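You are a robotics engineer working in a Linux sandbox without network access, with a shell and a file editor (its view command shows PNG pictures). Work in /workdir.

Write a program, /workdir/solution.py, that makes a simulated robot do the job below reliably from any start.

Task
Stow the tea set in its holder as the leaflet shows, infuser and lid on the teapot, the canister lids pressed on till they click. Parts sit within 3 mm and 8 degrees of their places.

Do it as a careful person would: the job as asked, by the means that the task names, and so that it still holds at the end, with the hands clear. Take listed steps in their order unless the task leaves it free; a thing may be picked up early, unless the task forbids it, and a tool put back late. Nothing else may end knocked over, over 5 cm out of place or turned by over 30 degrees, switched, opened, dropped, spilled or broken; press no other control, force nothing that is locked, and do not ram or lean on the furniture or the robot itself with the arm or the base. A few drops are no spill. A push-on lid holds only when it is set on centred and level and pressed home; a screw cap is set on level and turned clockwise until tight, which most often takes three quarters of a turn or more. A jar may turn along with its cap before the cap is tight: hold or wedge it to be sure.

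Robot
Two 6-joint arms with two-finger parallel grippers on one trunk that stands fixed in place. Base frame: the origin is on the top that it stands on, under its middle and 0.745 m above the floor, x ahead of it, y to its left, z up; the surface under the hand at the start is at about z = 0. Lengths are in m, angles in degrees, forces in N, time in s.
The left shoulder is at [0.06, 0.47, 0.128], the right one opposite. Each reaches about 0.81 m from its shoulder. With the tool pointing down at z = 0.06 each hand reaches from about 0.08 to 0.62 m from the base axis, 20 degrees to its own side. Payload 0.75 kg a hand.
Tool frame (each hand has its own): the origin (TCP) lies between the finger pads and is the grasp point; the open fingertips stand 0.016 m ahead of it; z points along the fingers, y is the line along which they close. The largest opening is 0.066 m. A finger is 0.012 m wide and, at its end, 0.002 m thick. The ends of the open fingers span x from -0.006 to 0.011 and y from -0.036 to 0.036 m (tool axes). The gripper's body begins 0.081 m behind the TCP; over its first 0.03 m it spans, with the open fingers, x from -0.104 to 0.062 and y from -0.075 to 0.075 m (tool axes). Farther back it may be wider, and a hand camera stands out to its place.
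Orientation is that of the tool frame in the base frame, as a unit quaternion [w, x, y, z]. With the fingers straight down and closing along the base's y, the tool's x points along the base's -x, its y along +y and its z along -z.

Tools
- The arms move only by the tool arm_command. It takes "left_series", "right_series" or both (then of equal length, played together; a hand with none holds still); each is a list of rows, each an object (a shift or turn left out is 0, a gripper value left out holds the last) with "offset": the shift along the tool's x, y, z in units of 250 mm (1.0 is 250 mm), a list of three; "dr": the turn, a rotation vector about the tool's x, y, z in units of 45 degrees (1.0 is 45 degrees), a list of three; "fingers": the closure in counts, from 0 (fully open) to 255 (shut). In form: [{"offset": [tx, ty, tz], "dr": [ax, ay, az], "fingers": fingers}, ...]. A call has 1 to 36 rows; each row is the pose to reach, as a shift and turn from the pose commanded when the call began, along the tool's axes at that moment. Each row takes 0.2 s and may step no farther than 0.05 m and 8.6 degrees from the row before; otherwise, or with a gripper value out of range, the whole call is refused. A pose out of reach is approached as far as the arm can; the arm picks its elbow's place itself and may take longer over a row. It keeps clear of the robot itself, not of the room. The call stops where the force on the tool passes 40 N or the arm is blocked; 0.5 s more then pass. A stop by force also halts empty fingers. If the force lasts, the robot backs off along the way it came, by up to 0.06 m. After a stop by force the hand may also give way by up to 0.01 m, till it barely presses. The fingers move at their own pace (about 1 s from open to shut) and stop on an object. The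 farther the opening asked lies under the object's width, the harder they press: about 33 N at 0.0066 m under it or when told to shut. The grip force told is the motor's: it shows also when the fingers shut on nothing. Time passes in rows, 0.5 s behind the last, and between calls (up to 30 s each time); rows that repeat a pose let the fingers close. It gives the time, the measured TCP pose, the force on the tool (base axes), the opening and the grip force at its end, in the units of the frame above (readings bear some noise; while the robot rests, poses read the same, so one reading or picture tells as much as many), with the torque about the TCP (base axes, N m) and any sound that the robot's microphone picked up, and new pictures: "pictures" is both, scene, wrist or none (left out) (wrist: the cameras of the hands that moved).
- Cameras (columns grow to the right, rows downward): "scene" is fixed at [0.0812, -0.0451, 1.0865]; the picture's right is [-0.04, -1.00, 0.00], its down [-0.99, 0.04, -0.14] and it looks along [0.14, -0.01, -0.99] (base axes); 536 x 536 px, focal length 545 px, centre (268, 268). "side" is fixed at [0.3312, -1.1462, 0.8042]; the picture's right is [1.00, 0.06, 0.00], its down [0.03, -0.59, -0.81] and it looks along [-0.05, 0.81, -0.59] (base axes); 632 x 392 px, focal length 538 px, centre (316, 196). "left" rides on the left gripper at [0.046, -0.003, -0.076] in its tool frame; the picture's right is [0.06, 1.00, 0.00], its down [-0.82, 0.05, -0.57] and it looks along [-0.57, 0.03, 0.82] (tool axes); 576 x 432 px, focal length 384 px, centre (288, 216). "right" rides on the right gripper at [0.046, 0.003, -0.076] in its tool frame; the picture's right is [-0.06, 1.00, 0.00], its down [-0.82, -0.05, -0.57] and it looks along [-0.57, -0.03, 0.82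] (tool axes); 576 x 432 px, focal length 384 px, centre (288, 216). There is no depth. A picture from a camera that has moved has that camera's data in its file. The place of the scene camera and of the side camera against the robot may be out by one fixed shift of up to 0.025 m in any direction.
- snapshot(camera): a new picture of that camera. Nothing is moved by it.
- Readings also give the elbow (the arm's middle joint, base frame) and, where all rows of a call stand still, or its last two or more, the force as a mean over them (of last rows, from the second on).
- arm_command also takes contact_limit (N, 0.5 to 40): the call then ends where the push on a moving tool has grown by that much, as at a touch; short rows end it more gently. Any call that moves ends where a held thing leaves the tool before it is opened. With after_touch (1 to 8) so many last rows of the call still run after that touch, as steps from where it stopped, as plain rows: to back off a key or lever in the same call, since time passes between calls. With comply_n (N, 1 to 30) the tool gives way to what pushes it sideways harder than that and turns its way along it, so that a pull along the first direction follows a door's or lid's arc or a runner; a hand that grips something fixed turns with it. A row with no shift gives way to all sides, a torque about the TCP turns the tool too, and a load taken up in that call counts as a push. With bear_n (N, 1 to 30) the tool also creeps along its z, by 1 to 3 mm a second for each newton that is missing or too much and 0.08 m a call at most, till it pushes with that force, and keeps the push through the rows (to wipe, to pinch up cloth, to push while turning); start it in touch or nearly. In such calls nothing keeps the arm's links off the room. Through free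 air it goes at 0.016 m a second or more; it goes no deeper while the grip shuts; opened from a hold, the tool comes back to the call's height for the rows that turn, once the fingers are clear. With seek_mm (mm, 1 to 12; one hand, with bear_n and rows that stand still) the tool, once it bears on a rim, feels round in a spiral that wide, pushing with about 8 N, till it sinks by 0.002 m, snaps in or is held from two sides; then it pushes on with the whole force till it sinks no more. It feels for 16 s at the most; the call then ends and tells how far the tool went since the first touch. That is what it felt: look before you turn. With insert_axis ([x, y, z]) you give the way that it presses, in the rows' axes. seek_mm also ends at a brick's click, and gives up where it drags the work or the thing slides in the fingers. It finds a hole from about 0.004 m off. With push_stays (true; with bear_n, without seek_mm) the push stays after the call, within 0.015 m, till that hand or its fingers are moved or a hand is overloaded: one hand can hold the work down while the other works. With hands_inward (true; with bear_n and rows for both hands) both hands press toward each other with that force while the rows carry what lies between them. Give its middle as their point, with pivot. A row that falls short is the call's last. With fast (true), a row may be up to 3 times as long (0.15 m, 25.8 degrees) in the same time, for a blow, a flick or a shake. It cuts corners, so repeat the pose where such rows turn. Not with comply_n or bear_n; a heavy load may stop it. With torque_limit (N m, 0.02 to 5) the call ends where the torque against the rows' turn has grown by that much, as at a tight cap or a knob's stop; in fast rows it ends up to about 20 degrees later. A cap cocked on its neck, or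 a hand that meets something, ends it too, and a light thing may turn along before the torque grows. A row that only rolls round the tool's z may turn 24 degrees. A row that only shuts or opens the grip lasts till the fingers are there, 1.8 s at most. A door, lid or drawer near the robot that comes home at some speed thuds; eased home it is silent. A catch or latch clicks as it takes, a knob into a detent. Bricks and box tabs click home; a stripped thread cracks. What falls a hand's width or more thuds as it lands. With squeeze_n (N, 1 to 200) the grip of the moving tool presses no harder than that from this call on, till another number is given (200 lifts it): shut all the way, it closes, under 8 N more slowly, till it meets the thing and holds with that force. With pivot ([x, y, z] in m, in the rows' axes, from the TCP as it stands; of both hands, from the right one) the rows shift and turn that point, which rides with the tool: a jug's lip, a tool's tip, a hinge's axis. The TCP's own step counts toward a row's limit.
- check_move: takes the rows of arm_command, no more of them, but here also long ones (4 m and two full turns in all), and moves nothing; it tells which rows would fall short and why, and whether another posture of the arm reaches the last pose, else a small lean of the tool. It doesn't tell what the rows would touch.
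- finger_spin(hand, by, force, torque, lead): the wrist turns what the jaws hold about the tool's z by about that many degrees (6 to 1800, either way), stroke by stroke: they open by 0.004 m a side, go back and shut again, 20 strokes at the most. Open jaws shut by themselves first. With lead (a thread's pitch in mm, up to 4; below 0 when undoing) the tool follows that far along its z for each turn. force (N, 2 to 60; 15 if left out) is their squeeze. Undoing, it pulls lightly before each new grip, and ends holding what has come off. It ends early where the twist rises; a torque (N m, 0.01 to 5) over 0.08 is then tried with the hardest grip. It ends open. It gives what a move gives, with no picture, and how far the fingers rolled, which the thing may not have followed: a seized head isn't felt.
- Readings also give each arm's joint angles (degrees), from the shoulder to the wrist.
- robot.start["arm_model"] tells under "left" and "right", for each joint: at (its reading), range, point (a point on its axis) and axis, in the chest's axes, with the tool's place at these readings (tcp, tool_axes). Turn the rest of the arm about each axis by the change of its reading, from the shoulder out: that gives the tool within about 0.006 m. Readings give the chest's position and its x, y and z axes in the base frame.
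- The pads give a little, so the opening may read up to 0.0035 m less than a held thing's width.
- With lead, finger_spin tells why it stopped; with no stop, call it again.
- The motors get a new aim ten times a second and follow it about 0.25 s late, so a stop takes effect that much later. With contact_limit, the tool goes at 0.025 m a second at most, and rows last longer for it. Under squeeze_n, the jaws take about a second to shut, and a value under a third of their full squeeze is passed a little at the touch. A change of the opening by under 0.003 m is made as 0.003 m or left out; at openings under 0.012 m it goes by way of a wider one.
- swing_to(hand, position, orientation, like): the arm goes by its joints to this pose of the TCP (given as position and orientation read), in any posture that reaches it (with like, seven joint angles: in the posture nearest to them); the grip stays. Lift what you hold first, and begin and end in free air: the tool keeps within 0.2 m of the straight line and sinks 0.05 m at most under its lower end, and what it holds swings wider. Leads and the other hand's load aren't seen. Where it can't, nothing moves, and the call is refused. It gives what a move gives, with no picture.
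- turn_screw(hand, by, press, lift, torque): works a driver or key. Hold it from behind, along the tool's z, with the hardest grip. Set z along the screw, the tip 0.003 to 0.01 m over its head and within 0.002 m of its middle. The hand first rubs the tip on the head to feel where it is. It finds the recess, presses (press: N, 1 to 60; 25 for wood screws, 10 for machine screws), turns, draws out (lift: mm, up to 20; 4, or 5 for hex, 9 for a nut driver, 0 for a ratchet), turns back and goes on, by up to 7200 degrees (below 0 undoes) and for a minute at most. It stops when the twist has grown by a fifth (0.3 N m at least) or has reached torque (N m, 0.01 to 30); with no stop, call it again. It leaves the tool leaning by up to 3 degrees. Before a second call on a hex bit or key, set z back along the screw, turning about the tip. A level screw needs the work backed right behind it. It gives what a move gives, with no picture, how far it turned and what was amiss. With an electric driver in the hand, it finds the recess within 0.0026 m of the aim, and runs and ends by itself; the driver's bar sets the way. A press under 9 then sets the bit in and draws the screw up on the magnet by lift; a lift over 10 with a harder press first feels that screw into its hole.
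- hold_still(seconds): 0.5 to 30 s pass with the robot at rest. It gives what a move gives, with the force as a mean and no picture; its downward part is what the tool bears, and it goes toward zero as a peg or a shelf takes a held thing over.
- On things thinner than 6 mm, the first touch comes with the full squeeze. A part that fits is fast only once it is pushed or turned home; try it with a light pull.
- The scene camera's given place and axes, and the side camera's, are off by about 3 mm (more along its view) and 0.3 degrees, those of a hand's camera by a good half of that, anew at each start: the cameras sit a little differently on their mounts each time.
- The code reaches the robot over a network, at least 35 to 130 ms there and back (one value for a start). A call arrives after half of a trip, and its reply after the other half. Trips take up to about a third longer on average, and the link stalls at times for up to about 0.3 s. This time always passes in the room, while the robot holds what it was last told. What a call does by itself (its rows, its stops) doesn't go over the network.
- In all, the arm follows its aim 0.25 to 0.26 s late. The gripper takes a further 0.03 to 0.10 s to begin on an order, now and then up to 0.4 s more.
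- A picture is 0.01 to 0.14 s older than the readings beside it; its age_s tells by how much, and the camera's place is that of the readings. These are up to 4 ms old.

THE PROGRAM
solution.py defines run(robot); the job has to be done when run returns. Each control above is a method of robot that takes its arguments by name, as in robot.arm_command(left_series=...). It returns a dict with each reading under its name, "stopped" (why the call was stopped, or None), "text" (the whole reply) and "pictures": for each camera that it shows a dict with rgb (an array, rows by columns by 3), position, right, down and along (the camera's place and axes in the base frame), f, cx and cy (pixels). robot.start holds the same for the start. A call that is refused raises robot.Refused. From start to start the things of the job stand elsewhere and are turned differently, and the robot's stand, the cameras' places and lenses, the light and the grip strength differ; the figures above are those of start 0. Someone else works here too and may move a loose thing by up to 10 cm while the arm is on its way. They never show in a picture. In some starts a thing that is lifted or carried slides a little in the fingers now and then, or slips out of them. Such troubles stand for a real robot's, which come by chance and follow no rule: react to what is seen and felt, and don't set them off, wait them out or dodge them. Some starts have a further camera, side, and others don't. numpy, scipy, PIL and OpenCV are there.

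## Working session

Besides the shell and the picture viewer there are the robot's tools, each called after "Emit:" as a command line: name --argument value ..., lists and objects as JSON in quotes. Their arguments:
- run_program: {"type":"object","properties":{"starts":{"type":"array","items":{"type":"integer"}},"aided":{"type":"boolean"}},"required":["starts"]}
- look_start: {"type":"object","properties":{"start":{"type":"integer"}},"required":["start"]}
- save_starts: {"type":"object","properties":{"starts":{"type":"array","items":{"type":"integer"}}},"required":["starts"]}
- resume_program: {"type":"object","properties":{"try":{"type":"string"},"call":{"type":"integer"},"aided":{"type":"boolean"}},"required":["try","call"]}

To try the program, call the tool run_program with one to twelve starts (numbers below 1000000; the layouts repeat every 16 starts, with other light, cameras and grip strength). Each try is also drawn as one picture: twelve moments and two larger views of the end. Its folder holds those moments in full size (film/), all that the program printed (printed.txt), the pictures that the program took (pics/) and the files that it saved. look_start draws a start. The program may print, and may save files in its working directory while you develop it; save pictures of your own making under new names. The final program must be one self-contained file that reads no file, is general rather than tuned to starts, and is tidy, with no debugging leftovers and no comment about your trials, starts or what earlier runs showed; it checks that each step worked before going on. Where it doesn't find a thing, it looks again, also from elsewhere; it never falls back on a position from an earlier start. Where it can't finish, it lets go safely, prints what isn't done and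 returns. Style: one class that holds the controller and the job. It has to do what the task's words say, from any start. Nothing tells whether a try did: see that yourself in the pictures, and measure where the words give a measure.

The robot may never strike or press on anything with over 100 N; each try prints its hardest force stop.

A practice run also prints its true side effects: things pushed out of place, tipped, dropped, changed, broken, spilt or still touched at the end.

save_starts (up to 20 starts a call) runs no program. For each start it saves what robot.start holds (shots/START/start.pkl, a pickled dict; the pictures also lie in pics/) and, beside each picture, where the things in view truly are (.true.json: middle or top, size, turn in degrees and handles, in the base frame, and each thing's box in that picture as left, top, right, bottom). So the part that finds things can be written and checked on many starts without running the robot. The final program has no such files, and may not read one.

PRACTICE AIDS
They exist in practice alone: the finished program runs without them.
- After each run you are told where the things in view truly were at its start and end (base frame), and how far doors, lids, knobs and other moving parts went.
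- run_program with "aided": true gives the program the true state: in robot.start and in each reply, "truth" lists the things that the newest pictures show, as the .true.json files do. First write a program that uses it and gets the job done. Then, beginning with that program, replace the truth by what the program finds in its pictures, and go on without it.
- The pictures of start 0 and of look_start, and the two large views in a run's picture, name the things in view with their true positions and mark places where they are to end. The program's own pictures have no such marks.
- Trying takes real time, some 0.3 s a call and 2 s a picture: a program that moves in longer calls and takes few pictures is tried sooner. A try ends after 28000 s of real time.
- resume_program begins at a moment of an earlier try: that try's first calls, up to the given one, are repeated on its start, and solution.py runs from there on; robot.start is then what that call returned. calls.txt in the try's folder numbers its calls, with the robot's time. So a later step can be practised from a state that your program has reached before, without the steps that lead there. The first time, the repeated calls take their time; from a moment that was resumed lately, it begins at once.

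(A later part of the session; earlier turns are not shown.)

```bash
cd /workdir; cat src/f_finding.py
```

```text
# ------------------------------------------------------------------------------------- finding

def top_view(view, height, corner, size, step):
    """The picture laid out on a level plane: the points, their colours, and which of them are in sight."""
    x, y = np.meshgrid(corner[0] + step * np.arange(size[0]), corner[1] + step * np.arange(size[1]), indexing="ij")
    points = np.stack([x, y, np.full(x.shape, height)], -1)
    pixels = project(view, points)
    return points, sample(view.rgb, pixels), in_sight(view, pixels)


def find_holder(view, filled=()):
    """The best fit of the holder to the scene camera's picture: a wooden board with the pockets' outlines."""
    step = 4 * MM
    points, colours, seen = top_view(view, HOLDER_TOP, (0, -0.5), (175, 250), step)
    warmth = np.log((colours[..., 0] + 5) / (colours[..., 2] + 5)) * seen
    wood = np.clip((warmth - 0.25) / 0.25, 0, 1).astype(np.float32)
    offsets = step * np.stack(np.meshgrid(*[np.arange(-56, 57)] * 2, indexing="ij"), -1)
    guesses = []
    for yaw in DEG * np.arange(-45, 46, 5):
        beyond = np.max(abs(offsets @ about_z(yaw)[:2, :2]) - HOLDER_HALF, -1)
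        match = cv2.filter2D(wood, -1, np.float32((beyond < 0) * 2 - (beyond < 0.02)), borderType=cv2.BORDER_CONSTANT)
        guesses.append((match.max(), yaw, points.reshape(-1, 3)[match.argmax()]))
    fits = [fit_edges(view, holder_shape(filled), standing(x, y, 0, yaw), (8, 8, 15, 0.1, 0.1, 3), reach=4, restarts=3)
            for _, yaw, (x, y, _) in sorted(guesses, key=lambda guess: -guess[0])[:3]]
    return max(fits, key=lambda fit: fit.support)


def find_leaflet(view, holder):
    """The foot of the leaflet, which leans behind the holder, or None."""
    shape = flat_shape(np.vstack([LEAFLET_CORNERS, LEAFLET_CORNERS[:1]]) / MM, spacing=8, rising=True)
    fits = [fit_edges(view, shape, standing(x, holder[1, 3] + y, holder[2, 3]), (10, 12, 2, 0.1, 1, 1.5), reach=4)
            for x in (0.51, 0.54) for y in np.linspace(-0.1, 0.1, 9)]
    best = max(fits, key=lambda fit: fit.support)
    return best.pose if best.support > 0.7 else None


def in_full_view(view, spots):
    """Whether a thing that stands on each spot would show whole, near and from well above."""
    round_about = np.vstack([ring_edges(0.03, height, 6)[0] for height in (0, 0.05)])
    rays = view.pose[:3, 3] - spots
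    return (in_sight(view, project(view, spots[:, None] + round_about)).all(1)
            & (norm(rays, axis=1) < 0.48) & (unit(rays)[:, 2] > 0.65))


def masked(view):
    """A copy of the view in which more may be hidden."""
    edge_strength(view)
    return Record(**{**vars(view), "hidden": view.hidden.copy()})


def pixels_within(view, points):
    """Marks the pixels in sight within the convex hull of the points."""
    marked = Record(**{**vars(view), "hidden": np.zeros_like(view.hidden)})
    hide(marked, points, 0)
    return marked.hidden > view.hidden


def table_colour(view):
    """The colour of the table in this picture, taken from the bluer half of what is in sight of it."""
    _, colours, seen = top_view(view, 0, (-0.05, -0.6), (140, 240), 5 * MM)
    colours = colours[seen] if seen.sum() > 20 else view.rgb[::8, ::8].reshape(-1, 3)
    blueness = (colours[:, 2] + 6) / (colours[:, 0] + 6)
    return np.median(colours[blueness >= np.median(blueness)], 0)


def tint_of(colours, table):
    """Red and blue against green, in logarithms and relative to the table."""
    logs = np.log((colours + 4) / (table + 4))
    return logs[..., [0, 2]] - logs[..., 1:2]


def colour_at(view, kind, pose, table):
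    """The name of the colour that shows where a part of this kind would be.

    A canister's tea does not count, and its shoulder counts as much as its side, which mirrors the table.
    """
    inside = pixels_within(view, carried(pose, kind.shape.body))
    patches = [view.rgb[inside]]
    if kind.shape is CANISTER:
        shoulder = carried(pose, ring_edges(0.0199, 0.05, 60)[0])
        pixels = project(view, shoulder[np.argsort(norm(shoulder - view.pose[:3, 3], axis=1))[:26]])
        patches = [view.rgb[inside & ~pixels_within(view, carried(pose, ring_edges(0.019, CANISTER.height, 16)[0]))],
                   sample(view.rgb, pixels[None])[0][in_sight(view, pixels)]]
    tint = np.mean([tint_of(patch.mean(0), table) for patch in patches if len(patch)] or [np.zeros(2)], 0)
    return min(TINTS, key=lambda name: norm(tint - TINTS[name]))


def is_gold(view, kind, pose):
    return colour_at(view, kind, pose, table_colour(view)) in ("gold", "clay")


def upright_guesses(view, table):
    """Where parts may stand on the table, by the rings of their tops; the tongs as a long brown streak."""
    level, eye = 0.02, view.pose[2, 3]
    middle = on_level(view, view.centre * (1, 0.7), level)[:2]
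    points, colours, seen = top_view(view, level, middle - 0.28, (560, 560), MM)
    dx, dy = (cv2.Sobel(np.log(colours + 20), cv2.CV_32F, *order) * 0.375 for order in ((0, 1), (1, 0)))
    xx, xy, yy = ((a * b).sum(2) for a, b in ((dx, dx), (dx, dy), (dy, dy)))
    fields = [field * seen / (xx + yy + 0.02) for field in (xx - yy, 2 * xy)]
    x, y = np.meshgrid(*[np.arange(-45, 46)] * 2, indexing="ij")
    for name, kind in KINDS.items():
        if kind.shape.ring is not None:
            radius, height = kind.shape.ring
            ring = np.exp(-0.5 * ((np.hypot(x, y) - radius / MM * (eye - level) / (eye - height)) / 0.9) ** 2)
            match = sum(cv2.filter2D(field, -1, np.float32(ring / ring.sum() * wave(2 * np.arctan2(y, x))),
                                     borderType=cv2.BORDER_CONSTANT) for field, wave in zip(fields, (np.cos, np.sin)))
            peaks = points[(match == cv2.dilate(match, np.ones((15, 15)))) & (match > 0.36)]
            yield from ((name, standing(*spot[:2])) for spot in on_level(view, project(view, peaks), height))
    brown = cv2.morphologyEx(np.uint8(seen & (tint_of(colours, table)[..., 0] > 0.27)), cv2.MORPH_CLOSE, np.ones((5, 5)))
    for contour in cv2.findContours(brown, cv2.RETR_EXTERNAL, cv2.CHAIN_APPROX_SIMPLE)[0]:
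        (column, row), (width, length), angle = cv2.minAreaRect(contour)
        if 115 < max(width, length) < 165 and min(width, length) < 45:
            spot = on_level(view, project(view, points[0, 0] + MM * np.array([row, column, 0])), 0.012)
            yield "tongs", standing(*spot[:2], 0, (90 * (width > length) - angle) * DEG)


def fit_any_turn(view, name, guess, spread):
    """Fits a part whose turn about its upright axis is not known."""
    kind = KINDS[name]
    if not kind.turns:
        return fit_edges(view, kind.shape, guess, (*spread, 0), reach=3, restarts=2)
    fits = [fit_edges(view, kind.shape, guess @ standing(0, 0, 0, turn * DEG), (*spread, 3.5), reach=3)
            for turn in range(0, 360, 180 if name == "tongs" else 10)]
    best = max(fits, key=lambda fit: fit.support)
    return fit_edges(view, kind.shape, best.pose, (1, 1, 0.5, 0.1, 0.1, 6), search=False, reach=3, restarts=4)


def share_in_sight(view, thing):
    return in_sight(view, project(view, carried(thing.pose, KINDS[thing.kind].shape.hull))).mean()


def evidence(fit):
    return fit.seen * (fit.support - 0.25)


def spot_things(view):
    """The parts that stand on the table; of rival readings of one spot, that with the most edges."""
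    table, found = table_colour(view), []
    for name, guess in upright_guesses(view, table):
        if name == "tongs" or colour_at(view, KINDS[name], guess, table) == KINDS[name].colour:
            fit = fit_any_turn(view, name, guess, (6 if name == "tongs" else 2, 2, 1.2, 0.3, 0.3))
            if fit.support > 0.48:
                found.append(Record(kind=name, pose=fit.pose, place=None, evidence=evidence(fit)))
    kept = []
    for thing in sorted(found, key=lambda thing: -thing.evidence):
        tops = [project(view, carried(each.pose, KINDS[each.kind].shape.height * UP)) for each in [thing] + kept]
        if all(norm(tops[0] - top) > 0.025 * view.f / norm(thing.pose[:3, 3] - view.pose[:3, 3]) for top in tops[1:]):
            kept.append(thing)
    return [thing for thing in kept if share_in_sight(view, thing) > 0.85]


RESTING_TILTS = (0, 33, 60, 85, 132, 180)


def resting(name, spot, heading, tilt):
    """The pose of a part that leans so far toward the heading, with its middle over the spot and touching its level."""
    rotation = about_z(heading) @ about_y(tilt) @ about_z(np.pi / 2 * (name == "tongs"))
    pose = frame(spot - middle_of(name, frame(rotation=rotation)), rotation)
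    return raised(pose, spot[2] - carried(pose, KINDS[name].shape.body)[:, 2].min())


def over_holder(holder, points, margin=0.0):
    return np.all(abs(carried(inv(holder), points)[..., :2]) < HOLDER_HALF + margin, -1)


def hide_holder_edges(view, holder):
    for depth in (0, 0.015, HOLDER_TOP):
        pixels, normals, _ = outline_in(view, holder_shape(), raised(holder, -depth), np.zeros(3))
        strokes = np.clip(pixels[:, None] + np.array([[6], [-6]]) * (normals[:, None, ::-1] * (1, -1)), -999, 999)
        cv2.polylines(view.hidden, strokes.astype(np.int32), False, 1, 4)


def strange_spots(view, holder):
    """The spots on the table or the holder round which the edges in sight crowd most."""
    crowd = cv2.GaussianBlur(np.maximum(edge_strength(view).max(0) - 0.3, 0) * (view.hidden == 0), (0, 0), 20)
    peaks = np.argwhere((crowd == cv2.dilate(crowd, np.ones((41, 41)))) & (crowd > 0.004))
    for row, column in sorted(peaks, key=lambda peak: -crowd[tuple(peak)]):
        high, low = (on_level(view, (column, row), level + 0.02) - 0.02 * UP for level in (HOLDER_TOP, 0))
        yield high if over_holder(holder, high) else low


def fit_tumbled(view, name, guess, spread, **options):
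    """Fits a part in any pose; the spread holds in the base's axes, about the part's middle."""
    def outline(eye):
        points, tangents = KINDS[name].shape.outline(carried(inv(within), eye))
        return carried(within, points), tangents @ within[:3, :3].T

    middle = frame(middle_of(name, guess))
    within = inv(middle) @ guess
    fit = fit_edges(view, Record(outline=outline, rising=False), middle, spread, **options)
    fit.pose = fit.pose @ within
    return fit


def fit_stray(view, name, spot):
    """The best few fits of a part that may have come to rest in any way near the spot; in the holder it may have sunk."""
    tongs, sunk = name == "tongs", 6 * (spot[2] > 0.01)
    guesses = [resting(name, spot - sunk * MM * UP, heading * DEG, tilt * DEG) for tilt in ((0, 90) if tongs else RESTING_TILTS)
               for heading in range(0, 360, 15 if tongs else 30 if tilt % 180 else 360)]
    fits = [fit_tumbled(view, name, guess, (*[25 if tongs else 11] * 2, 1.5 + sunk, 6, 6, 8)) for guess in guesses]
    return sorted((fit_tumbled(view, name, fit.pose, (4, 4, 1 + sunk / 2, 5, 5, 6), restarts=6)
                   for fit in sorted(fits, key=evidence)[-5:]), key=evidence)
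```

```bash
cd /workdir; cat src/g_class.py
```

```text
# ------------------------------------------------------------------------------ controller, job

class Setback(Exception):
    """A step did not go as planned; the job looks again and goes on."""


class NoWay(Setback):
    """A move was not begun, as no clear way was found."""


class Lost(Setback):
    """A thing was not found anywhere."""


class TeaSetStower:
    """Drives the two arms and does the job."""

    def __init__(self, robot):
        self.robot = robot
        self.arms = {hand: Record(hand=hand, side=np.zeros(6), error=np.zeros(len(ERROR_SPREAD)), sights=[], rests=[],
                                  friction=FRICTION, bias=np.zeros(6), offset=np.zeros(6), droop=np.ones(6), in_step=False,
                                  opening=FULL_OPENING, held=None, grip=None, parked=False) for hand in HANDS}
        self.things = []
        self.holder = standing(0.36, 0)
        self.leaflet, self.leaflet_half = standing(0.50, 0), 0.35
        self.left_wall = NEAREST_LEFT_WALL
        self.scene_error, self.calibrated = np.eye(4), False
        self.last_seen, self.doubts, self.clicked = {}, Counter(), set()
        self.filling, self.tried, self.trouble, self.attempt = None, [], None, 0
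        self.note(robot.start)
        for arm in self.arms.values():
            arm.aim = arm.read
            arm.mount = inv(arm.read) @ camera_pose(robot.start["pictures"][arm.hand])
            self.find_mount(arm, robot.start["pictures"][arm.hand])

    # ---------------------------------------------------------------------------------- moving

    def note(self, reply):
        for arm in self.arms.values():
            w, x, y, z = reply[f"{arm.hand}_orientation"]
            arm.read = frame(reply[f"{arm.hand}_position"], Rotation.from_quat([x, y, z, w]).as_matrix())
            arm.joints = inverse(arm.hand, arm.read)
            arm.width = reply[f"{arm.hand}_grip_width"]
        if any(sound in str(reply.get("heard")) for sound in ("snap", "click")):
            self.clicked.add(self.filling)

    @staticmethod
    def tool(arm):
        return true_tool(arm.hand, arm.joints, arm.error)

    def get_in_step(self, arm):
        """Makes the commanded pose known again, as it is not at the start or after a stop."""
        x, y, z, w = Rotation.from_matrix(arm.read[:3, :3]).as_quat()
        aim = arm.read
        try:
            reply = self.robot.swing_to(hand=arm.hand, position=aim[:3, 3].tolist(), orientation=[w, x, y, z])
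        except self.robot.Refused:
            return
        self.note(reply)
        arm.aim, arm.in_step = (arm.read, False) if reply["stopped"] else (aim, True)

    def play(self, arm, aims, opening=None, **options):
        """Commands the poses one after the other, in as many rows and calls as that takes."""
        poses = [arm.aim]
        for aim in aims:
            last = poses[-1]
            count = int(max(norm(aim[:3, 3] - last[:3, 3]) / 0.049, norm(vector_of(last[:3, :3].T @ aim[:3, :3])) / (8.5 * DEG))) + 1
            poses += [between(last, aim, (n + 1) / count) for n in range(count)]
        fingers = {}
        if opening is not None:
            arm.opening = opening
            fingers = {"fingers": int(np.clip(round(255 * (1 - opening / FULL_OPENING)), 0, 255))}
        for first in range(1, len(poses), 36):
            steps = [inv(arm.aim) @ pose for pose in poses[first:first + 36]]
            rows = [{"offset": (step[:3, 3] / 0.25).tolist(), "dr": (vector_of(step[:3, :3]) / (45 * DEG)).tolist(), **fingers}
                    for step in steps]
            reply = self.robot.arm_command(**{f"{arm.hand}_series": rows}, **options)
            self.note(reply)
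            arm.aim = poses[first:first + 36][-1]
            if reply["stopped"] or "out of reach" in reply["text"]:
                arm.aim, arm.in_step = arm.read, False
                raise Setback(f"the {arm.hand} arm was stopped: {reply['stopped'] or 'out of reach'}")
        return reply

    def drive(self, arm, path, afresh=False, opening=None):
        """Leads the joints along a path. Each aim runs ahead by the joint's friction and makes up for its sag.

        A short move goes on from the present aim, so that a joint that need not move stays as it is.
        """
        def lead(joints):
            return arm.side * arm.friction - arm.droop * sag(arm.hand, joints)

        shown = inverse(arm.hand, arm.aim) - arm.joints - lead(arm.joints)
        resting = np.all(abs(path - arm.joints) < 0.02 * DEG, 0)
        arm.offset = -arm.bias if afresh else arm.offset + np.where(resting, 1, TRUST) * (shown - arm.offset)
        arm.side = np.where(resting, np.clip(arm.side, -SLACK, SLACK), arm.side)
        aims, last = [], arm.joints
        for joints in path:
            step = np.where(abs(joints - last) > 0.02 * DEG, joints - last, 0)
            arm.side, last = np.clip(arm.side + BRISKNESS * step / arm.friction, -1, 1), last + step
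            aims.append(forward(arm.hand, joints + lead(joints) + arm.offset))
        moved = (abs(path[-1] - arm.joints) > 1.5 * DEG) & (abs(arm.side) == 1)
        arm.parked = False
        self.play(arm, aims + aims[-1:], opening)
        if afresh and arm.in_step and not arm.held:
            self.learn_friction(arm, moved)

    @staticmethod
    def learn_friction(arm, moved):
        """Fits each joint's friction, sag and bias to where it has come to rest so far."""
        arm.rests.append(np.c_[arm.joints - inverse(arm.hand, arm.aim), -arm.side * FRICTION, sag(arm.hand, arm.joints),
                               np.full(6, 0.1 * DEG)] * moved[:, None] / (0.15 * DEG))
        usual, weight = np.array([1, 1, 0]), np.diag([1 / 0.3 ** 2, 1 / 0.3 ** 2, 1])
        friction, arm.droop, bias = np.transpose([
            np.linalg.solve(rest[:, 1:].T @ rest[:, 1:] + weight, rest[:, 1:].T @ rest[:, 0] + weight @ usual)
            for rest in np.swapaxes(arm.rests, 0, 1)])
        arm.friction, arm.bias = friction * FRICTION, bias * 0.1 * DEG

    def glide(self, arm, *poses, stride=0.02, opening=None):
        """A short move in straight lines."""
        ways = [straight(a, b, stride) for a, b in zip((self.tool(arm),) + poses, poses)]
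        path = [true_joints(arm.hand, pose, arm.error) for way in ways for pose in way]
        if not in_range(path, FULL_RANGE):
            raise NoWay(f"the {arm.hand} arm cannot reach that far")
        self.drive(arm, path, opening=opening)

    def set_fingers(self, arm, opening):
        return self.play(arm, [arm.aim], opening)

    def room(self, *without):
        without += tuple(arm.held for arm in self.arms.values())
        posts = [posts_of(thing) for thing in self.things if thing not in without]
        return Record(posts=np.vstack([ROBOT_POSTS] + posts), holder=self.holder, leaflet=self.leaflet,
                      leaflet_half=self.leaflet_half, left_wall=self.left_wall)

    def travel(self, arm, goal, opening=None):
        """Takes the hand to a pose in free air by the lowest way that keeps clear of everything."""
        for other in self.arms.values():
            if other is not arm and not other.parked and self.calibrated:
                self.park(other)
        if not arm.in_step:
            self.get_in_step(arm)
        room, start = self.room(), self.tool(arm)
        load = arm.held and np.vstack([carried(inv(start) @ raised(start, -drop) @ arm.grip, KINDS[arm.held.kind].shape.hull)
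                                       for drop in (0, SLIDE_ROOM)])
        width = arm.width if opening is None else max(arm.width, opening)

        def room_at(pose):
            joints = true_joints(arm.hand, pose, arm.error)
            return hand_clearance(room, arm.hand, pose, joints, width, load) if in_range(joints, FULL_RANGE) else -1

        wanted = min(0.014, room_at(start) - MM, room_at(goal) - MM)
        lowest = min(start[2, 3], goal[2, 3])
        best = Record(room=-1)
        for lift, pull in itertools.product((0, 0.02, 0.04, 0.07, 0.1, 0.14, 0.19), (0, 0.05, -0.05, 0.11, None)):
            up, over = (lifted(arm, pose, max(lowest + lift - pose[2, 3], 0)) for pose in (start, goal))
            across = by_joints(arm.hand, up, over) if pull is None else swing(arm.hand, up, over, pull)
            poses = straight(start, up) * int(up[2, 3] > start[2, 3]) + across + straight(over, goal) * int(over[2, 3] > goal[2, 3])
            least = np.inf
            for pose, previous in zip(poses, [start] + poses):
                for probe in (between(previous, pose, 0.5), pose):
                    spare = min(0.014 - wanted, 0.3 * min(apart(probe, start), apart(probe, goal)))
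                    least = min(least, room_at(probe) - spare)
                if least <= best.room:
                    break
            if least > best.room:
                best = Record(room=least, poses=poses)
            if least >= wanted:
                break
        if best.room < max(min(wanted, 0) - 0.006, -0.03):
            raise NoWay(f"the {arm.hand} arm finds no clear way")
        self.drive(arm, [true_joints(arm.hand, pose, arm.error) for pose in best.poses], afresh=True, opening=opening)

    def park(self, arm):
        inward = -np.sign(SHOULDER[arm.hand][1]) * 6 * DEG
        arm.parked = True
        try:
            self.travel(arm, frame(SHOULDER[arm.hand] + about_z(inward) @ (0.33, 0, 0.16), pointing_down(inward)))
        except Setback:
            arm.parked = False
            raise
        arm.parked = True

    # ---------------------------------------------------------------------------------- looking

    def look(self, arm):
        return self.view_of(arm, self.robot.snapshot(camera=arm.hand)["pictures"][arm.hand], self.tool(arm), arm.width)

    @staticmethod
    def view_of(arm, picture, tool, opening):
        """A picture of the hand's camera, with the fingers masked."""
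        view = make_view(picture, tool @ arm.mount @ frame(rotation=rotation_of(arm.error[18:])))
        view.tool = tool
        for part in (FINGER_BLADE, FINGER_BASE):
            for points in on_fingers(part, opening):
                hide(view, carried(tool, points), 4)
        return view

    @staticmethod
    def hide_things(view, things):
        for thing in things:
            hide(view, carried(thing.pose, KINDS[thing.kind].shape.hull), 5)

    def hide_room(self, view):
        """Hides the leaflet with its pictures of the parts, and the robot's mast and feet."""
        across = np.linspace(LEAFLET_CORNERS[:2], LEAFLET_CORNERS[:1:-1], 15)
        hide(view, carried(self.leaflet, np.linspace(across[:, 0], across[:, 1], 15).reshape(-1, 3)), 4)
        for x, y, radius, top in ROBOT_POSTS:
            hide(view, np.vstack([ring_edges(radius - 0.012, z, 12, (x, y))[0] for z in np.linspace(0, min(top, 0.2), 5)]), 0)

    def see_holder(self, view, spread=(2, 2, 1.2, 0.25, 0.25, 0.35), guess=None, reach=5):
        """The holder as it appears from here, or None. The things' own outlines are left out."""
        view = masked(view)
        self.hide_things(view, self.things)
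        shape = holder_shape([thing.place for thing in self.placed_things()])
        fit = fit_edges(view, shape, self.holder if guess is None else guess, spread, view.tool[:3, 3], reach=reach)
        return fit if fit.support > 0.6 and fit.seen >= 20 else None

    def find_mount(self, arm, picture):
        """Places the camera against the fingers that it sees."""
        view = make_view(picture, arm.mount)
        fit = fit_edges(view, fingers_shape(arm.width), np.eye(4), (3, 3, 3, 0.2, 0.2, 0.2), arm.mount[:3, 3], reach=5)
        if fit.support > 0.6:
            arm.mount = inv(fit.pose) @ arm.mount
        return fit.support > 0.6

    def calibrate(self, arm):
        """Looks at the holder from several sides and fits the arm's errors to what it sees."""
        def misfit(error):
            rows = [error / ERROR_SPREAD]
            for joints, camera in arm.sights:
                tool, seen = true_tool(arm.hand, joints, error), camera @ inv(arm.mount @ frame(rotation=rotation_of(error[18:])))
                rows += [(tool - seen)[:3, 3] / (0.6 * MM), vector_of(tool[:3, :3] @ seen[:3, :3].T) / (0.12 * DEG)]
            return np.concatenate(rows)

        side = np.sign(SHOULDER[arm.hand][1])
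        stands = [(-0.05, 0.07, 0.19, 0, 5), (-0.03, 0.03, 0.15, 45, 15), (-0.06, 0.08, 0.15, -50, -8), (0, -0.02, 0.15, 0, 25),
                  (0.02, 0.09, 0.16, 25, -12), (-0.05, 0.02, 0.14, -35, 18), (-0.04, 0.09, 0.17, 70, 0), (0, 0.05, 0.2, -15, 10),
                  (-0.02, 0.1, 0.22, 0, 0), (-0.07, 0.05, 0.2, 20, 10)]
        for x, y, z, turn, lean in stands:
            target = carried(self.holder, (x, side * y, HOLDER_TOP))
            heading = np.arctan2(*(target - SHOULDER[arm.hand])[1::-1]) + side * turn * DEG
            goal = facing(arm, target, heading, lean * DEG, (z + 0.04) / np.cos((lean + 20) * DEG))
            joints = true_joints(arm.hand, goal, arm.error)
            if not in_range(joints) or hand_clearance(self.room(), arm.hand, goal, joints, FULL_OPENING) < 0.012:
                continue
            self.travel(arm, goal)
            view = self.look(arm)
            spread = (17, 17, 6, 3, 3, 3) if not arm.sights else (6, 6, 4, 1.5, 1.5, 1.5)
            fit = self.see_holder(view, spread, reach=20)
            if fit and fit.seen > 110 and fit.support > 0.7:
                arm.sights.append((arm.joints, self.holder @ inv(fit.pose) @ view.pose))
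                arm.error = least_squares(misfit, arm.error, x_scale=ERROR_SPREAD).x
            if len(arm.sights) >= 7:
                break
        if len(arm.sights) < 3:
            raise Setback(f"the {arm.hand} hand's camera does not make out the holder")

    def look_from_above(self):
        picture = self.robot.snapshot(camera="scene")["pictures"]["scene"]
        return make_view(picture, self.scene_error @ camera_pose(picture))

    def get_bearings(self):
        """Finds the holder and the leaflet from above, then calibrates both arms on the holder."""
        self.withdraw()
        view = self.look_from_above()
        fit = find_holder(view)
        if fit.support < 0.45:
            raise Setback("the scene camera does not show the holder")
        leaflet = find_leaflet(view, fit.pose)
        self.holder = laid_flat(fit.pose)
        if leaflet is not None:
            self.leaflet, self.leaflet_half = laid_flat(leaflet), LEAFLET_HALF
        for arm in self.arms.values():
            arm.sights = []
            self.calibrate(arm)
            self.park(arm)
        shift = np.mean([arm.error[12:14] for arm in self.arms.values()], 0)
        for arm in self.arms.values():
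            arm.error[12:14] -= shift
        self.holder[:2, 3] -= shift
        self.leaflet[:2, 3] -= shift
        self.scene_error = frame((self.holder - fit.pose)[:3, 3]) @ self.scene_error
        self.follow_holder()
        self.calibrated = True

    def follow_holder(self):
        """Looks from above whether the holder has been moved, and if so takes over its new place."""
        view, filled = self.look_from_above(), [thing.place for thing in self.placed_things()]
        old = fit_edges(view, holder_shape(filled), self.holder, (1.5, 1.5, 1, 0.1, 0.1, 0.5))
        new = find_holder(view, filled)
        self.trace("above", old.support, new.support, unlike(new.pose, self.holder))
        if new.support > old.support + 0.15 and unlike(laid_flat(new.pose), self.holder, 0.005, 2 * DEG) > 1:
            for thing in self.placed_things():
                thing.pose = laid_flat(new.pose) @ inv(self.holder) @ thing.pose
            self.holder = laid_flat(new.pose)
            raise Setback("the holder has been moved")

    def lookouts(self, cells, height):
        """The poses at this height that the arms can take with ease, and the cells that show from each."""
        room, found = self.room(), []
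        for arm in self.arms.values():
            view = self.view_of(arm, self.robot.start["pictures"][arm.hand], np.eye(4), FULL_OPENING)
            mount = view.pose
            for bearing, reach, turn, lean in itertools.product(
                    DEG * np.arange(-120, 121, 15), (0.15, 0.24, 0.33, 0.42, 0.5), DEG * np.array([0, 60, -60]), (-22, -8)):
                pose = frame(SHOULDER[arm.hand] + about_z(bearing) @ (reach, 0, height - SHOULDER[arm.hand][2]),
                             pointing_down(bearing + turn, lean * DEG))
                if pose[0, 3] > -0.05 and abs(pose[1, 3]) < 0.6 and self.effort(arm, room, [pose], FULL_OPENING) < 2:
                    view.pose = pose @ mount
                    found.append(Record(arm=arm, pose=pose, shown=in_full_view(view, cells)))
        return found

    def sweep(self, height, focus=None):
        """Gives pictures from above till they cover the table, first round the focus if there is one."""
        cells = TABLE_CELLS[clearance(self.room(*self.things), TABLE_CELLS + 0.045 * UP) > 0.01]
        worth = np.ones(len(cells)) if focus is None else np.exp(-norm(cells - focus * (1, 1, 0), axis=1) / 0.06)
        lookouts = self.lookouts(cells, height)

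        def gain(lookout):
            arm = lookout.arm
            way = norm(inverse(arm.hand, lookout.pose) - arm.joints)
            return worth[lookout.shown].sum() / (1.5 + way + 2 * arm.parked)

        while lookouts := [lookout for lookout in lookouts if np.count_nonzero(worth[lookout.shown]) > 2]:
            best = max(lookouts, key=gain)
            lookouts = [lookout for lookout in lookouts if lookout is not best]
            try:
                self.travel(best.arm, best.pose, FULL_OPENING)
            except NoWay:
                continue
            view = self.look(best.arm)
            yield view
            worth[in_full_view(view, cells)] = 0

    def on_table(self, spots):
        """Whether each spot lies where a thing can stand on the table."""
        near = np.all((spots > TABLE_CELLS.min(0) - 0.03) & (spots < TABLE_CELLS.max(0) + 0.03), 1)
        return near & (clearance(Record(**{**vars(self.room(*self.things)), "left_wall": np.inf}), spots) > 0)

    def loose_things(self, kind=None):
        return [thing for thing in self.things if not thing.place and kind in (None, thing.kind)]

    def placed_things(self):
        return [thing for thing in self.things if thing.place]

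    def forget(self, thing):
        self.last_seen[thing.kind] = thing.pose[:3, 3]
        self.things.remove(thing)

    def take_stock(self, view):
        """Brings the list of loose things up to date with what the picture shows of the table."""
        view = masked(view)
        self.hide_room(view)
        self.hide_things(view, self.placed_things())
        hide(view, carried(self.holder, HOLDER_CORNERS), 2)
        spotted = [thing for thing in spot_things(view) if self.on_table(thing.pose[None, :3, 3])[0]]
        for thing in self.loose_things():
            twin = next((new for new in spotted if apart(new.pose, thing.pose) < 0.022), None)
            if twin:
                spotted.remove(twin)
                clearer, moved = twin.evidence > thing.evidence, apart(twin.pose, thing.pose) > 0.008
                if (clearer or moved) if twin.kind == thing.kind else (
                        clearer and (twin.kind in self.missing() or thing.kind in self.surplus())):
                    thing.kind, thing.pose, thing.evidence = twin.kind, twin.pose, twin.evidence
            elif in_full_view(view, thing.pose[None, :3, 3])[0] and share_in_sight(view, thing) == 1:
                if fit_edges(view, KINDS[thing.kind].shape, thing.pose, (3, 3, 2, 1, 1, 3), restarts=3).support < 0.35:
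                    self.forget(thing)
        self.things += spotted
        self.left_wall = max([self.left_wall] + [thing.pose[1, 3] + HAND_HALF_WIDTH + 0.01 for thing in spotted])
        self.trace("stock", view, spotted)

    def without_known(self, view):
        """A copy of the view in which the room, the known things and the holder's edges are hidden."""
        view, fit = masked(view), self.see_holder(view, (4, 4, 3, 1, 1, 1), reach=7)
        self.hide_room(view)
        self.hide_things(view, self.things)
        hide_holder_edges(view, fit.pose if fit else self.holder)
        return view

    def missing(self):
        return Counter(spot.kind for spot in PLACES.values()) - Counter(thing.kind for thing in self.things)

    def surplus(self):
        return Counter(thing.kind for thing in self.things) - Counter(spot.kind for spot in PLACES.values())

    def survey(self):
        for view in self.sweep(0.23):
            self.take_stock(view)
            if not self.missing():
                break
        self.left_wall = max([self.left_wall] + [thing.pose[1, 3] + WALL_BEYOND_THINGS for thing in self.things])
```

```bash
cd /workdir; cat src/h_handling.py
```

```text
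    # --------------------------------------------------------------------------------- planning

    def effort(self, arm, room, poses, opening):
        """How awkward the worst of the poses is for the arm; infinite where it cannot take one.

        The work is done at the first pose, which should differ from those tried before. The last one is to
        look from, with the fingers wide open.
        """
        postures = [true_joints(arm.hand, pose, arm.error) for pose in poses]
        if not all(map(in_range, postures)):
            return np.inf
        openings = [opening] * (len(poses) - 1) + [FULL_OPENING]
        gap = min(hand_clearance(room, arm.hand, *each) for each in zip(poses, postures, openings))
        if gap < 1.5 * MM:
            return np.inf
        _, _, elbow, forearm, pitch, roll = postures[0] / DEG
        elbow = min(elbow, min(joints[2] for joints in postures) / DEG + 10)
        strain = np.array([max(0.014 - gap, 0) / 0.004, roll / 100, forearm / 50,
                           max(55 - elbow, 0) / 18, max(40 - pitch, 0) / 12])
        return strain @ strain + sum(4 * np.exp(-unlike(poses[0], pose) ** 2) for other, pose in self.tried if other is arm)

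    def beneath(self, pose):
        """The placed things that a thing with this pose rests on."""
        return [thing for thing in self.placed_things() if apart(thing.pose, pose) < 0.012]

    def plan(self, thing, start, goal, depth):
        """The easiest grip with which one hand takes the thing from the start to the goal."""
        kind = KINDS[thing.kind]
        rooms = [self.room(thing, *self.beneath(pose)) for pose in (start, goal)]
        best = Record(effort=np.inf)
        for lean, arm in itertools.product(LEANS + STEEP_LEANS * bool(tilt_of(start) > 20 * DEG), self.arms.values()):
            effort = (lean / 14) ** 2
            if effort >= best.effort:
                continue
            grips = [grip_on(kind, turn * DEG, lean * DEG) for turn in kind.turns or range(0, 360, 15)]
            taking = np.array([self.effort(arm, rooms[0], stations(kind, start, grip, 0.03), wide(kind)) for grip in grips])
            if effort + taking.min() >= best.effort:
                continue
            leaving = np.array([self.effort(arm, rooms[1], stations(kind, goal, grip, depth + HOVER), loose(kind))
                                for grip in grips])
            first, last = (np.argmin(taking + leaving),) * 2 if kind.turns else (taking.argmin(), leaving.argmin())
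            effort += taking[first] + leaving[last]
            if effort < best.effort:
                best = Record(effort=effort, arm=arm, grip=grips[first], goal=goal @ grips[last] @ inv(grips[first]), aside=False)
        return best

    def free_spots(self, thing, near):
        """Upright poses on the table with room all round for the thing, the best first."""
        kind, room = KINDS[thing.kind], self.room(thing)
        spots = np.array([(x, y, 0) for x in np.arange(0.1, 0.5, 0.015) for y in np.arange(-0.42, 0.43, 0.015)])
        gaps = clearance(room, spots + 0.005 * UP) - norm(kind.shape.hull[:, :2], axis=1).max()
        cost = norm(spots - near * (1, 1, 0), axis=1) / 0.1 + (np.maximum(0.04 - gaps, 0) / 0.015) ** 2
        cost[gaps < 0.008] = np.inf
        while np.isfinite(cost.min()):
            spot = spots[cost.argmin()]
            cost[norm(spots - spot, axis=1) < 0.05] = np.inf
            yield from (standing(*spot, turn * DEG) for turn in (range(0, 360, 60) if kind.turns else (0,)))

    def route(self, thing, name):
        """The plan that takes the thing to its place, or first to a spot from which that is easier."""
        seat, depth = self.seat_of(name), PLACES[name].depth
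        best = self.plan(thing, thing.pose, seat, depth) if tilt_of(thing.pose) < 20 * DEG else Record(effort=np.inf)
        detour = 4
        for spot in itertools.islice(self.free_spots(thing, np.array([0.17, 0, 0])), 30):
            if best.effort < 2 * detour:
                break
            onward = self.plan(thing, spot, seat, depth)
            if onward.effort + detour < best.effort:
                plan = self.plan(thing, thing.pose, spot, 0)
                plan.effort, plan.aside = plan.effort + onward.effort + detour, True
                best = min(best, plan, key=lambda plan: plan.effort)
        if not np.isfinite(best.effort):
            raise Setback(f"no hand can take the {thing.kind} to its place")
        return best

    def seat_of(self, name):
        spot = PLACES[name]
        return (self.thing_at(spot.on).pose if spot.on else self.holder) @ spot.pose

    def thing_at(self, name):
        return next((thing for thing in self.things if thing.place == name), None)

    # --------------------------------------------------------------------------------- handling

    def fit_thing(self, view, thing, guess, spread, pivot=None):
        """Fits a thing to the picture, leaving out what nearer things hide."""
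        kind, view, eye = KINDS[thing.kind], masked(view), view.pose[:3, 3]
        distance = norm(middle_of(thing.kind, guess) - eye)
        self.hide_things(view, [other for other in self.things
                                if other is not thing and norm(middle_of(other.kind, other.pose) - eye) < distance])
        fit = fit_edges(view, kind.shape, guess, spread if kind.turns else (*spread[:5], 0), pivot, reach=5, restarts=12)
        self.trace("thing", view, kind.shape, fit, guess)
        fit.support *= fit.seen >= 25
        return fit

    def see_thing(self, view, thing, spread):
        """The thing's pose as it appears from here, or None."""
        fit = self.fit_thing(view, thing, thing.pose, spread)
        return fit.pose if fit.support > 0.42 else None

    def see_again(self, arm, thing, leeway):
        """Looks at a loose thing and takes over its pose; where it has gone, it is forgotten."""
        view, kind = self.look(arm), KINDS[thing.kind]
        on_table = stands_on_table(thing)
        tilt = 0.4 if on_table else leeway
        pose = self.see_thing(view, thing, (leeway, leeway, leeway / (3 if on_table else 1), tilt, tilt, leeway))
        if pose is not None and thing.kind == "pitcher" and leeway > 3:
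            pose = fit_any_turn(view, thing.kind, pose, (1, 1, 0.5, 0.2, 0.2)).pose
        if pose is None or on_table and kind.shape in (CANISTER, CANISTER_LID) and is_gold(view, kind, pose) != (kind.colour == "gold"):
            self.forget(thing)
            self.take_stock(view)
            raise Setback(f"the {thing.kind} is not where it was")
        change, thing.pose = inv(thing.pose) @ pose, pose
        if norm(vector_of(change[:3, :3])) > 15 * DEG:
            raise Setback(f"the {thing.kind} is turned otherwise than it seemed")
        return view

    def pick(self, arm, thing, grip):
        """Looks at the thing from close by, grips it and lifts it."""
        kind = KINDS[thing.kind]
        self.tried.append((arm, thing.pose @ grip))
        self.travel(arm, thing.pose @ look_at(kind, grip), FULL_OPENING)
        self.see_again(arm, thing, 6)
        above = backed_off(kind, grip, 0.012)
        self.set_fingers(arm, wide(kind))
        self.glide(arm, thing.pose @ above)
        self.see_again(arm, thing, 2)
        self.steer(arm, PAD, carried(thing.pose @ above, PAD), thing.pose @ above, (2, 1))
        for stage in (between(above, grip, min(0.019 / norm((grip - above)[:3, 3]), 0.8)), grip):
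            self.glide(arm, thing.pose @ stage, stride=0.012)
            if (inv(thing.pose @ stage) @ self.tool(arm))[2, 3] < -0.006:
                self.glide(arm, thing.pose @ look_at(kind, grip))
                raise Setback(f"the fingers met something on their way to the {thing.kind}")
        self.set_fingers(arm, 0)
        self.trace("gripped", arm, thing, grip)
        if abs(arm.width - kind.width) > 0.0065:
            self.set_fingers(arm, wide(kind))
            self.glide(arm, thing.pose @ look_at(kind, grip))
            raise Setback(f"the fingers missed the {thing.kind}")
        arm.held, arm.grip = thing, inv(self.tool(arm)) @ thing.pose
        arm.grip[1, 3] -= carried(arm.grip, (0, 0, kind.tip))[1]
        self.glide(arm, lifted(arm, self.tool(arm), 0.025 if stands_on_table(thing) else 0.045))
        self.see_held(arm, self.look(arm))

    def turns_for(self, arm, joints, points, targets, gauges):
        """The turns of the given joints that take points of the tool to their targets, as measured along the gauges."""
        turns = DEG * np.eye(6)[joints]
        here, *beside = (carried(true_tool(arm.hand, arm.joints + turn, arm.error), points) for turn in (0, *turns))
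        effect = ((beside - here) @ gauges).reshape(len(turns), -1).T
        degrees = np.linalg.lstsq(effect, ((targets - here) @ gauges).ravel(), rcond=0.01)[0]
        return (np.clip(degrees, -8, 8) * (abs(degrees) > 0.08)) @ turns

    def steer(self, arm, points, targets, axes, tolerances):
        """Turns the wrist till points of the tool are on their targets; the other joints are too coarse for that.

        The tolerances (mm) hold along the x and y of the axes.
        """
        points, targets = np.atleast_2d(points, targets)
        gauges = axes[:3, :2] / tolerances / MM
        for round_ in range(9):
            miss = targets - carried(self.tool(arm), points)
            self.trace("steer", arm, points, targets)
            if abs(miss @ gauges).max() < 1 + round_ / 5:
                return
            if norm(miss.mean(0)) > 4.5 * MM or arm.joints[4] < 20 * DEG:
                self.glide(arm, frame(miss.mean(0)) @ self.tool(arm))
            else:
                self.drive(arm, [arm.joints + 0.7 * self.turns_for(arm, [3, 4, 5][:1 + len(points)], points, targets, gauges)])

    def lower(self, arm, point, *targets):
        """Takes a point of the tool to the targets within the arm's upright plane, so that it stays abreast."""
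        tool, across = self.tool(arm), about_z(arm.joints[0])[:, 1]
        shifts = [target - carried(tool, point) for target in targets]
        self.glide(arm, *[frame(shift - across * (shift @ across)) @ tool for shift in shifts], stride=0.006)

    def see_held(self, arm, view):
        """Measures how the thing sits in the fingers, where it may have slid or swung. Tells whether it could."""
        thing, pad = arm.held, carried(view.tool, PAD)
        best = self.fit_thing(view, thing, view.tool @ arm.grip, (2, 2, 2, 3, 3, 2), pad)
        if thing.kind == "tongs":
            # Their height and slope hardly show from here, and are left as they were unless that fits worse.
            unmoved = self.fit_thing(view, thing, view.tool @ arm.grip, (0.5, 2, 0.1, 0.5, 0.1, 2), pad)
            best = unmoved if unmoved.support > best.support - 0.12 else best
        if best.support < 0.66:
            twists = [np.r_[0, 0, 0, angle * DEG * view.tool[:3, 1]] for angle in (0, 10, -10, 20, -20, 32, -32, 45, -45)]
            twists += [np.r_[0, 0, -slide * MM, 0, 0, 0] for slide in (8, 15, 22)]
            fits = [self.fit_thing(view, thing, twisted(view.tool @ arm.grip, twist, pad), (4, 4, 5, 5, 5, 4), pad)
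                    for twist in twists]
            best = max([best] + [fit for fit in fits if fit.support > best.support + 0.12], key=lambda fit: fit.support)
        if best.support > 0.45:
            thing.pose, arm.grip = best.pose, inv(view.tool) @ best.pose
        return best.support > 0.45

    def see_seat(self, view, seat, here):
        """The seat as it appears in this picture; where too little of the holder shows, as it did before (`here`)."""
        fit = self.see_holder(view, guess=here @ inv(seat) @ self.holder)
        self.trace("holder", view, fit, seat)
        if fit is None:
            self.follow_holder()
        return fit.pose @ inv(self.holder) @ seat if fit else here

    def sight(self, arm, seat, here):
        """Measures the held thing again, and gives the seat as this arm sees it."""
        view = self.look(arm)
        if not self.see_held(arm, view):
            raise Setback(f"the {arm.held.kind} does not sit in the fingers as it did")
        return here if arm.held.kind == "tongs" else self.see_seat(view, seat, here)

    def rehearse(self, plan):
        """Sights the tongs' trench with the empty hand, as the shut fingers hide it."""
        self.travel(plan.arm, raised(plan.goal @ HEEL_FIRST, HOVER + 0.012) @ plan.grip, FULL_OPENING)
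        return self.see_seat(self.look(plan.arm), plan.goal, plan.goal)

    def draw_up(self, arm, here):
        """Draws the tongs along by the wrist, till their dipped heel is against the end of the trench."""
        ends = carried(here @ frame((-0.002, 0, 0)), TONGS_ENDS)
        turns = self.turns_for(arm, [3, 4, 5], carried(arm.grip, TONGS_ENDS), ends, here[:3, :2])
        self.drive(arm, [arm.joints + share * turns for share in (0.25, 0.5, 0.75, 1)])
        self.trace("laid", arm, here)

    def insert(self, arm, seat, here, depth):
        """Lines the held thing up over its seat and lowers it in. Gives the seat as this arm sees it."""
        def height():
            return (inv(here) @ self.tool(arm) @ arm.grip)[2, 3]

        def over(level):
            return raised(here @ entry, level)

        def sink(*levels):
            self.lower(arm, arm.grip[:3, 3], *[over(level)[:3, 3] for level in levels])
            self.trace("lowered", arm, over(0), levels[-1])
            return height()

        kind, tongs = KINDS[arm.held.kind], arm.held.kind == "tongs"
        entry = HEEL_FIRST if tongs else np.eye(4)
        self.tried.append((arm, seat @ inv(arm.grip)))
        self.travel(arm, over(depth + HOVER) @ inv(arm.grip))
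        for _ in range(4):
            here = self.sight(arm, seat, here)
            tool = raised(here, 0.003) @ inv(arm.grip)
            joints = true_joints(arm.hand, tool, arm.error)
            if hand_clearance(self.room(*self.beneath(seat)), arm.hand, tool, joints, loose(kind)) < -1.5 * MM:
                raise Setback(f"the {arm.held.kind} has slid too far in the fingers")
            self.glide(arm, over(depth + 0.011) @ inv(arm.grip), stride=0.008)
            here = self.sight(arm, seat, here)
            sink(depth + 0.005)
            brink = over(depth + 0.005)
            if tongs:
                self.steer(arm, carried(arm.grip, TONGS_ENDS), carried(brink, TONGS_ENDS), here, (1, 0.4))
                sink(0.001)
                self.draw_up(arm, here)
                self.lower(arm, arm.grip[:3, 3], here[:3, 3] - 0.003 * UP)
                self.trace("lowered", arm, here, -0.003)
            else:
                self.steer(arm, arm.grip[:3, 3], brink[:3, 3], about_z(arm.joints[0]), (0.6, 0.4))
                if sink(depth - 0.005) < depth - 0.002 or sink(depth - 0.008) < depth - 0.002:
                    sink(-0.002)
            if height() < 0.0035:
                return here
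            self.glide(arm, raised(self.tool(arm), over(depth + HOVER)[2, 3] - here[2, 3] - height()))
        raise Setback(f"the {arm.held.kind} does not go into its place")

    def press(self, arm, point, target, depths):
        """Bears down by steps till the click is heard, then takes the load off."""
        for depth in depths:
            if self.filling not in self.clicked:
                self.lower(arm, point, target - depth * MM * UP)
                self.trace("pressed", arm, depth)
        self.drive(arm, [arm.joints], afresh=True)

    def release(self, arm):
        thing, kind, grip = arm.held, KINDS[arm.held.kind], inv(arm.grip)
        thing.pose, arm.held = self.tool(arm) @ arm.grip, None
        self.set_fingers(arm, loose(kind))
        self.glide(arm, thing.pose @ backed_off(kind, grip, 0.008), stride=0.012)
        self.glide(arm, thing.pose @ look_at(kind, grip))
        self.set_fingers(arm, FULL_OPENING)

    def set_down(self, arm, spot):
        """Stands the held thing on the table."""
        thing = arm.held
        self.tried.append((arm, spot @ inv(arm.grip)))
        self.travel(arm, raised(spot, HOVER) @ inv(arm.grip))
        self.see_held(arm, self.look(arm))
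        self.glide(arm, raised(spot, 0.007) @ inv(arm.grip), stride=0.008)
        self.lower(arm, arm.grip[:3, 3], spot[:3, 3] - 0.002 * UP)
        self.release(arm)
        thing.pose = laid_flat(thing.pose)
        self.see_again(arm, thing, 3)

    def is_seated(self, arm, thing, name):
        """Looks at a thing in its place and tells whether it sits right.

        One that has been put in anew and still looks a little off is judged more mildly, as is a lid that clicked.
        """
        view, seat = self.look(arm), self.seat_of(name)
        fit = self.see_holder(view)
        self.trace("holder", view, fit, seat)
        pose = self.see_thing(view, thing, (2, 2, 2.5, 2.5, 2.5, 3))
        if pose is None:
            self.follow_holder()
            self.forget(thing)
            return False
        thing.pose = self.holder @ inv(fit.pose) @ pose if fit else pose
        miss = inv(seat) @ thing.pose
        self.trace("seated", name, miss)
        turn = abs(yaw_of(miss)) if KINDS[thing.kind].turns else 0
        slope = abs(miss[2, 0]) if name == "tongs" else 0
        fault = max(norm(miss[:2, 3]) / 0.0028, miss[2, 3] / 0.0024, tilt_of(miss) / (4 * DEG), turn / (5 * DEG), slope / (1.3 * DEG))
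        if fault > (2 if name in self.clicked else 1 + 0.25 * self.doubts[name]):
            self.doubts[name] += 1
            return False
        thing.pose = laid_flat(thing.pose, seat[2, 3])
        return True

    def press_with_fingertips(self, arm, lid):
        """Presses on the middle of a lid with the shut fingers, and goes back to where it looked from."""
        back, top = self.tool(arm), carried(lid, CANISTER_LID.height * UP)
        self.set_fingers(arm, 0)
        self.glide(arm, frame(top + 0.008 * UP - carried(back, FINGERTIP)) @ back)
        self.steer(arm, FINGERTIP, top + 0.008 * UP, lid, (1.5, 1.5))
        self.press(arm, FINGERTIP, top, (3, 6, 9, 12, 15))
        self.glide(arm, back)
        self.set_fingers(arm, FULL_OPENING)

    def face(self, target, headings, leans, distance):
        """Takes a hand to where its camera looks at the target along one of the headings. Gives that arm."""
        room = self.room()
        options = [Record(arm=arm, pose=facing(arm, target, heading, lean * DEG, distance))
                   for arm, heading, lean in itertools.product(self.arms.values(), headings, leans)]
        for option in options:
            option.effort = self.effort(option.arm, room, [option.pose], FULL_OPENING) + 4 * option.arm.parked
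        best = min(options, key=lambda option: option.effort)
        if not np.isfinite(best.effort):
            raise NoWay("no hand can look from there")
        self.travel(best.arm, best.pose, FULL_OPENING)
        return best.arm

    def put(self, arm, name, seat, here):
        """Puts the held thing in its place; a canister's lid is pressed on."""
        thing, self.filling = arm.held, name
        snaps = KINDS[thing.kind].shape is CANISTER_LID
        here = self.insert(arm, seat, here, PLACES[name].depth)
        if snaps:
            self.press(arm, arm.grip[:3, 3], here[:3, 3], (4, 6, 8))
        self.release(arm)
        if name == "tongs":
            arm = self.face(middle_of(name, seat), yaw_of(self.holder) + DEG * np.array([0, 8, -8]), (30, 25, 35), 0.15)
        seated = self.is_seated(arm, thing, name)
        if seated and snaps and name not in self.clicked:
            self.press_with_fingertips(arm, here)
            seated = name in self.clicked and self.is_seated(arm, thing, name)
        if not seated:
            raise Setback(f"the {name} does not sit right")
        thing.place, thing.lookout = name, (arm, inv(self.holder) @ self.tool(arm))

    def review(self, thing):
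        """Looks once more at a placed thing, which a later move may have touched."""
        arm, pose = thing.lookout
        self.travel(arm, self.holder @ pose, FULL_OPENING)
        if not self.is_seated(arm, thing, thing.place):
            thing.place = None
```

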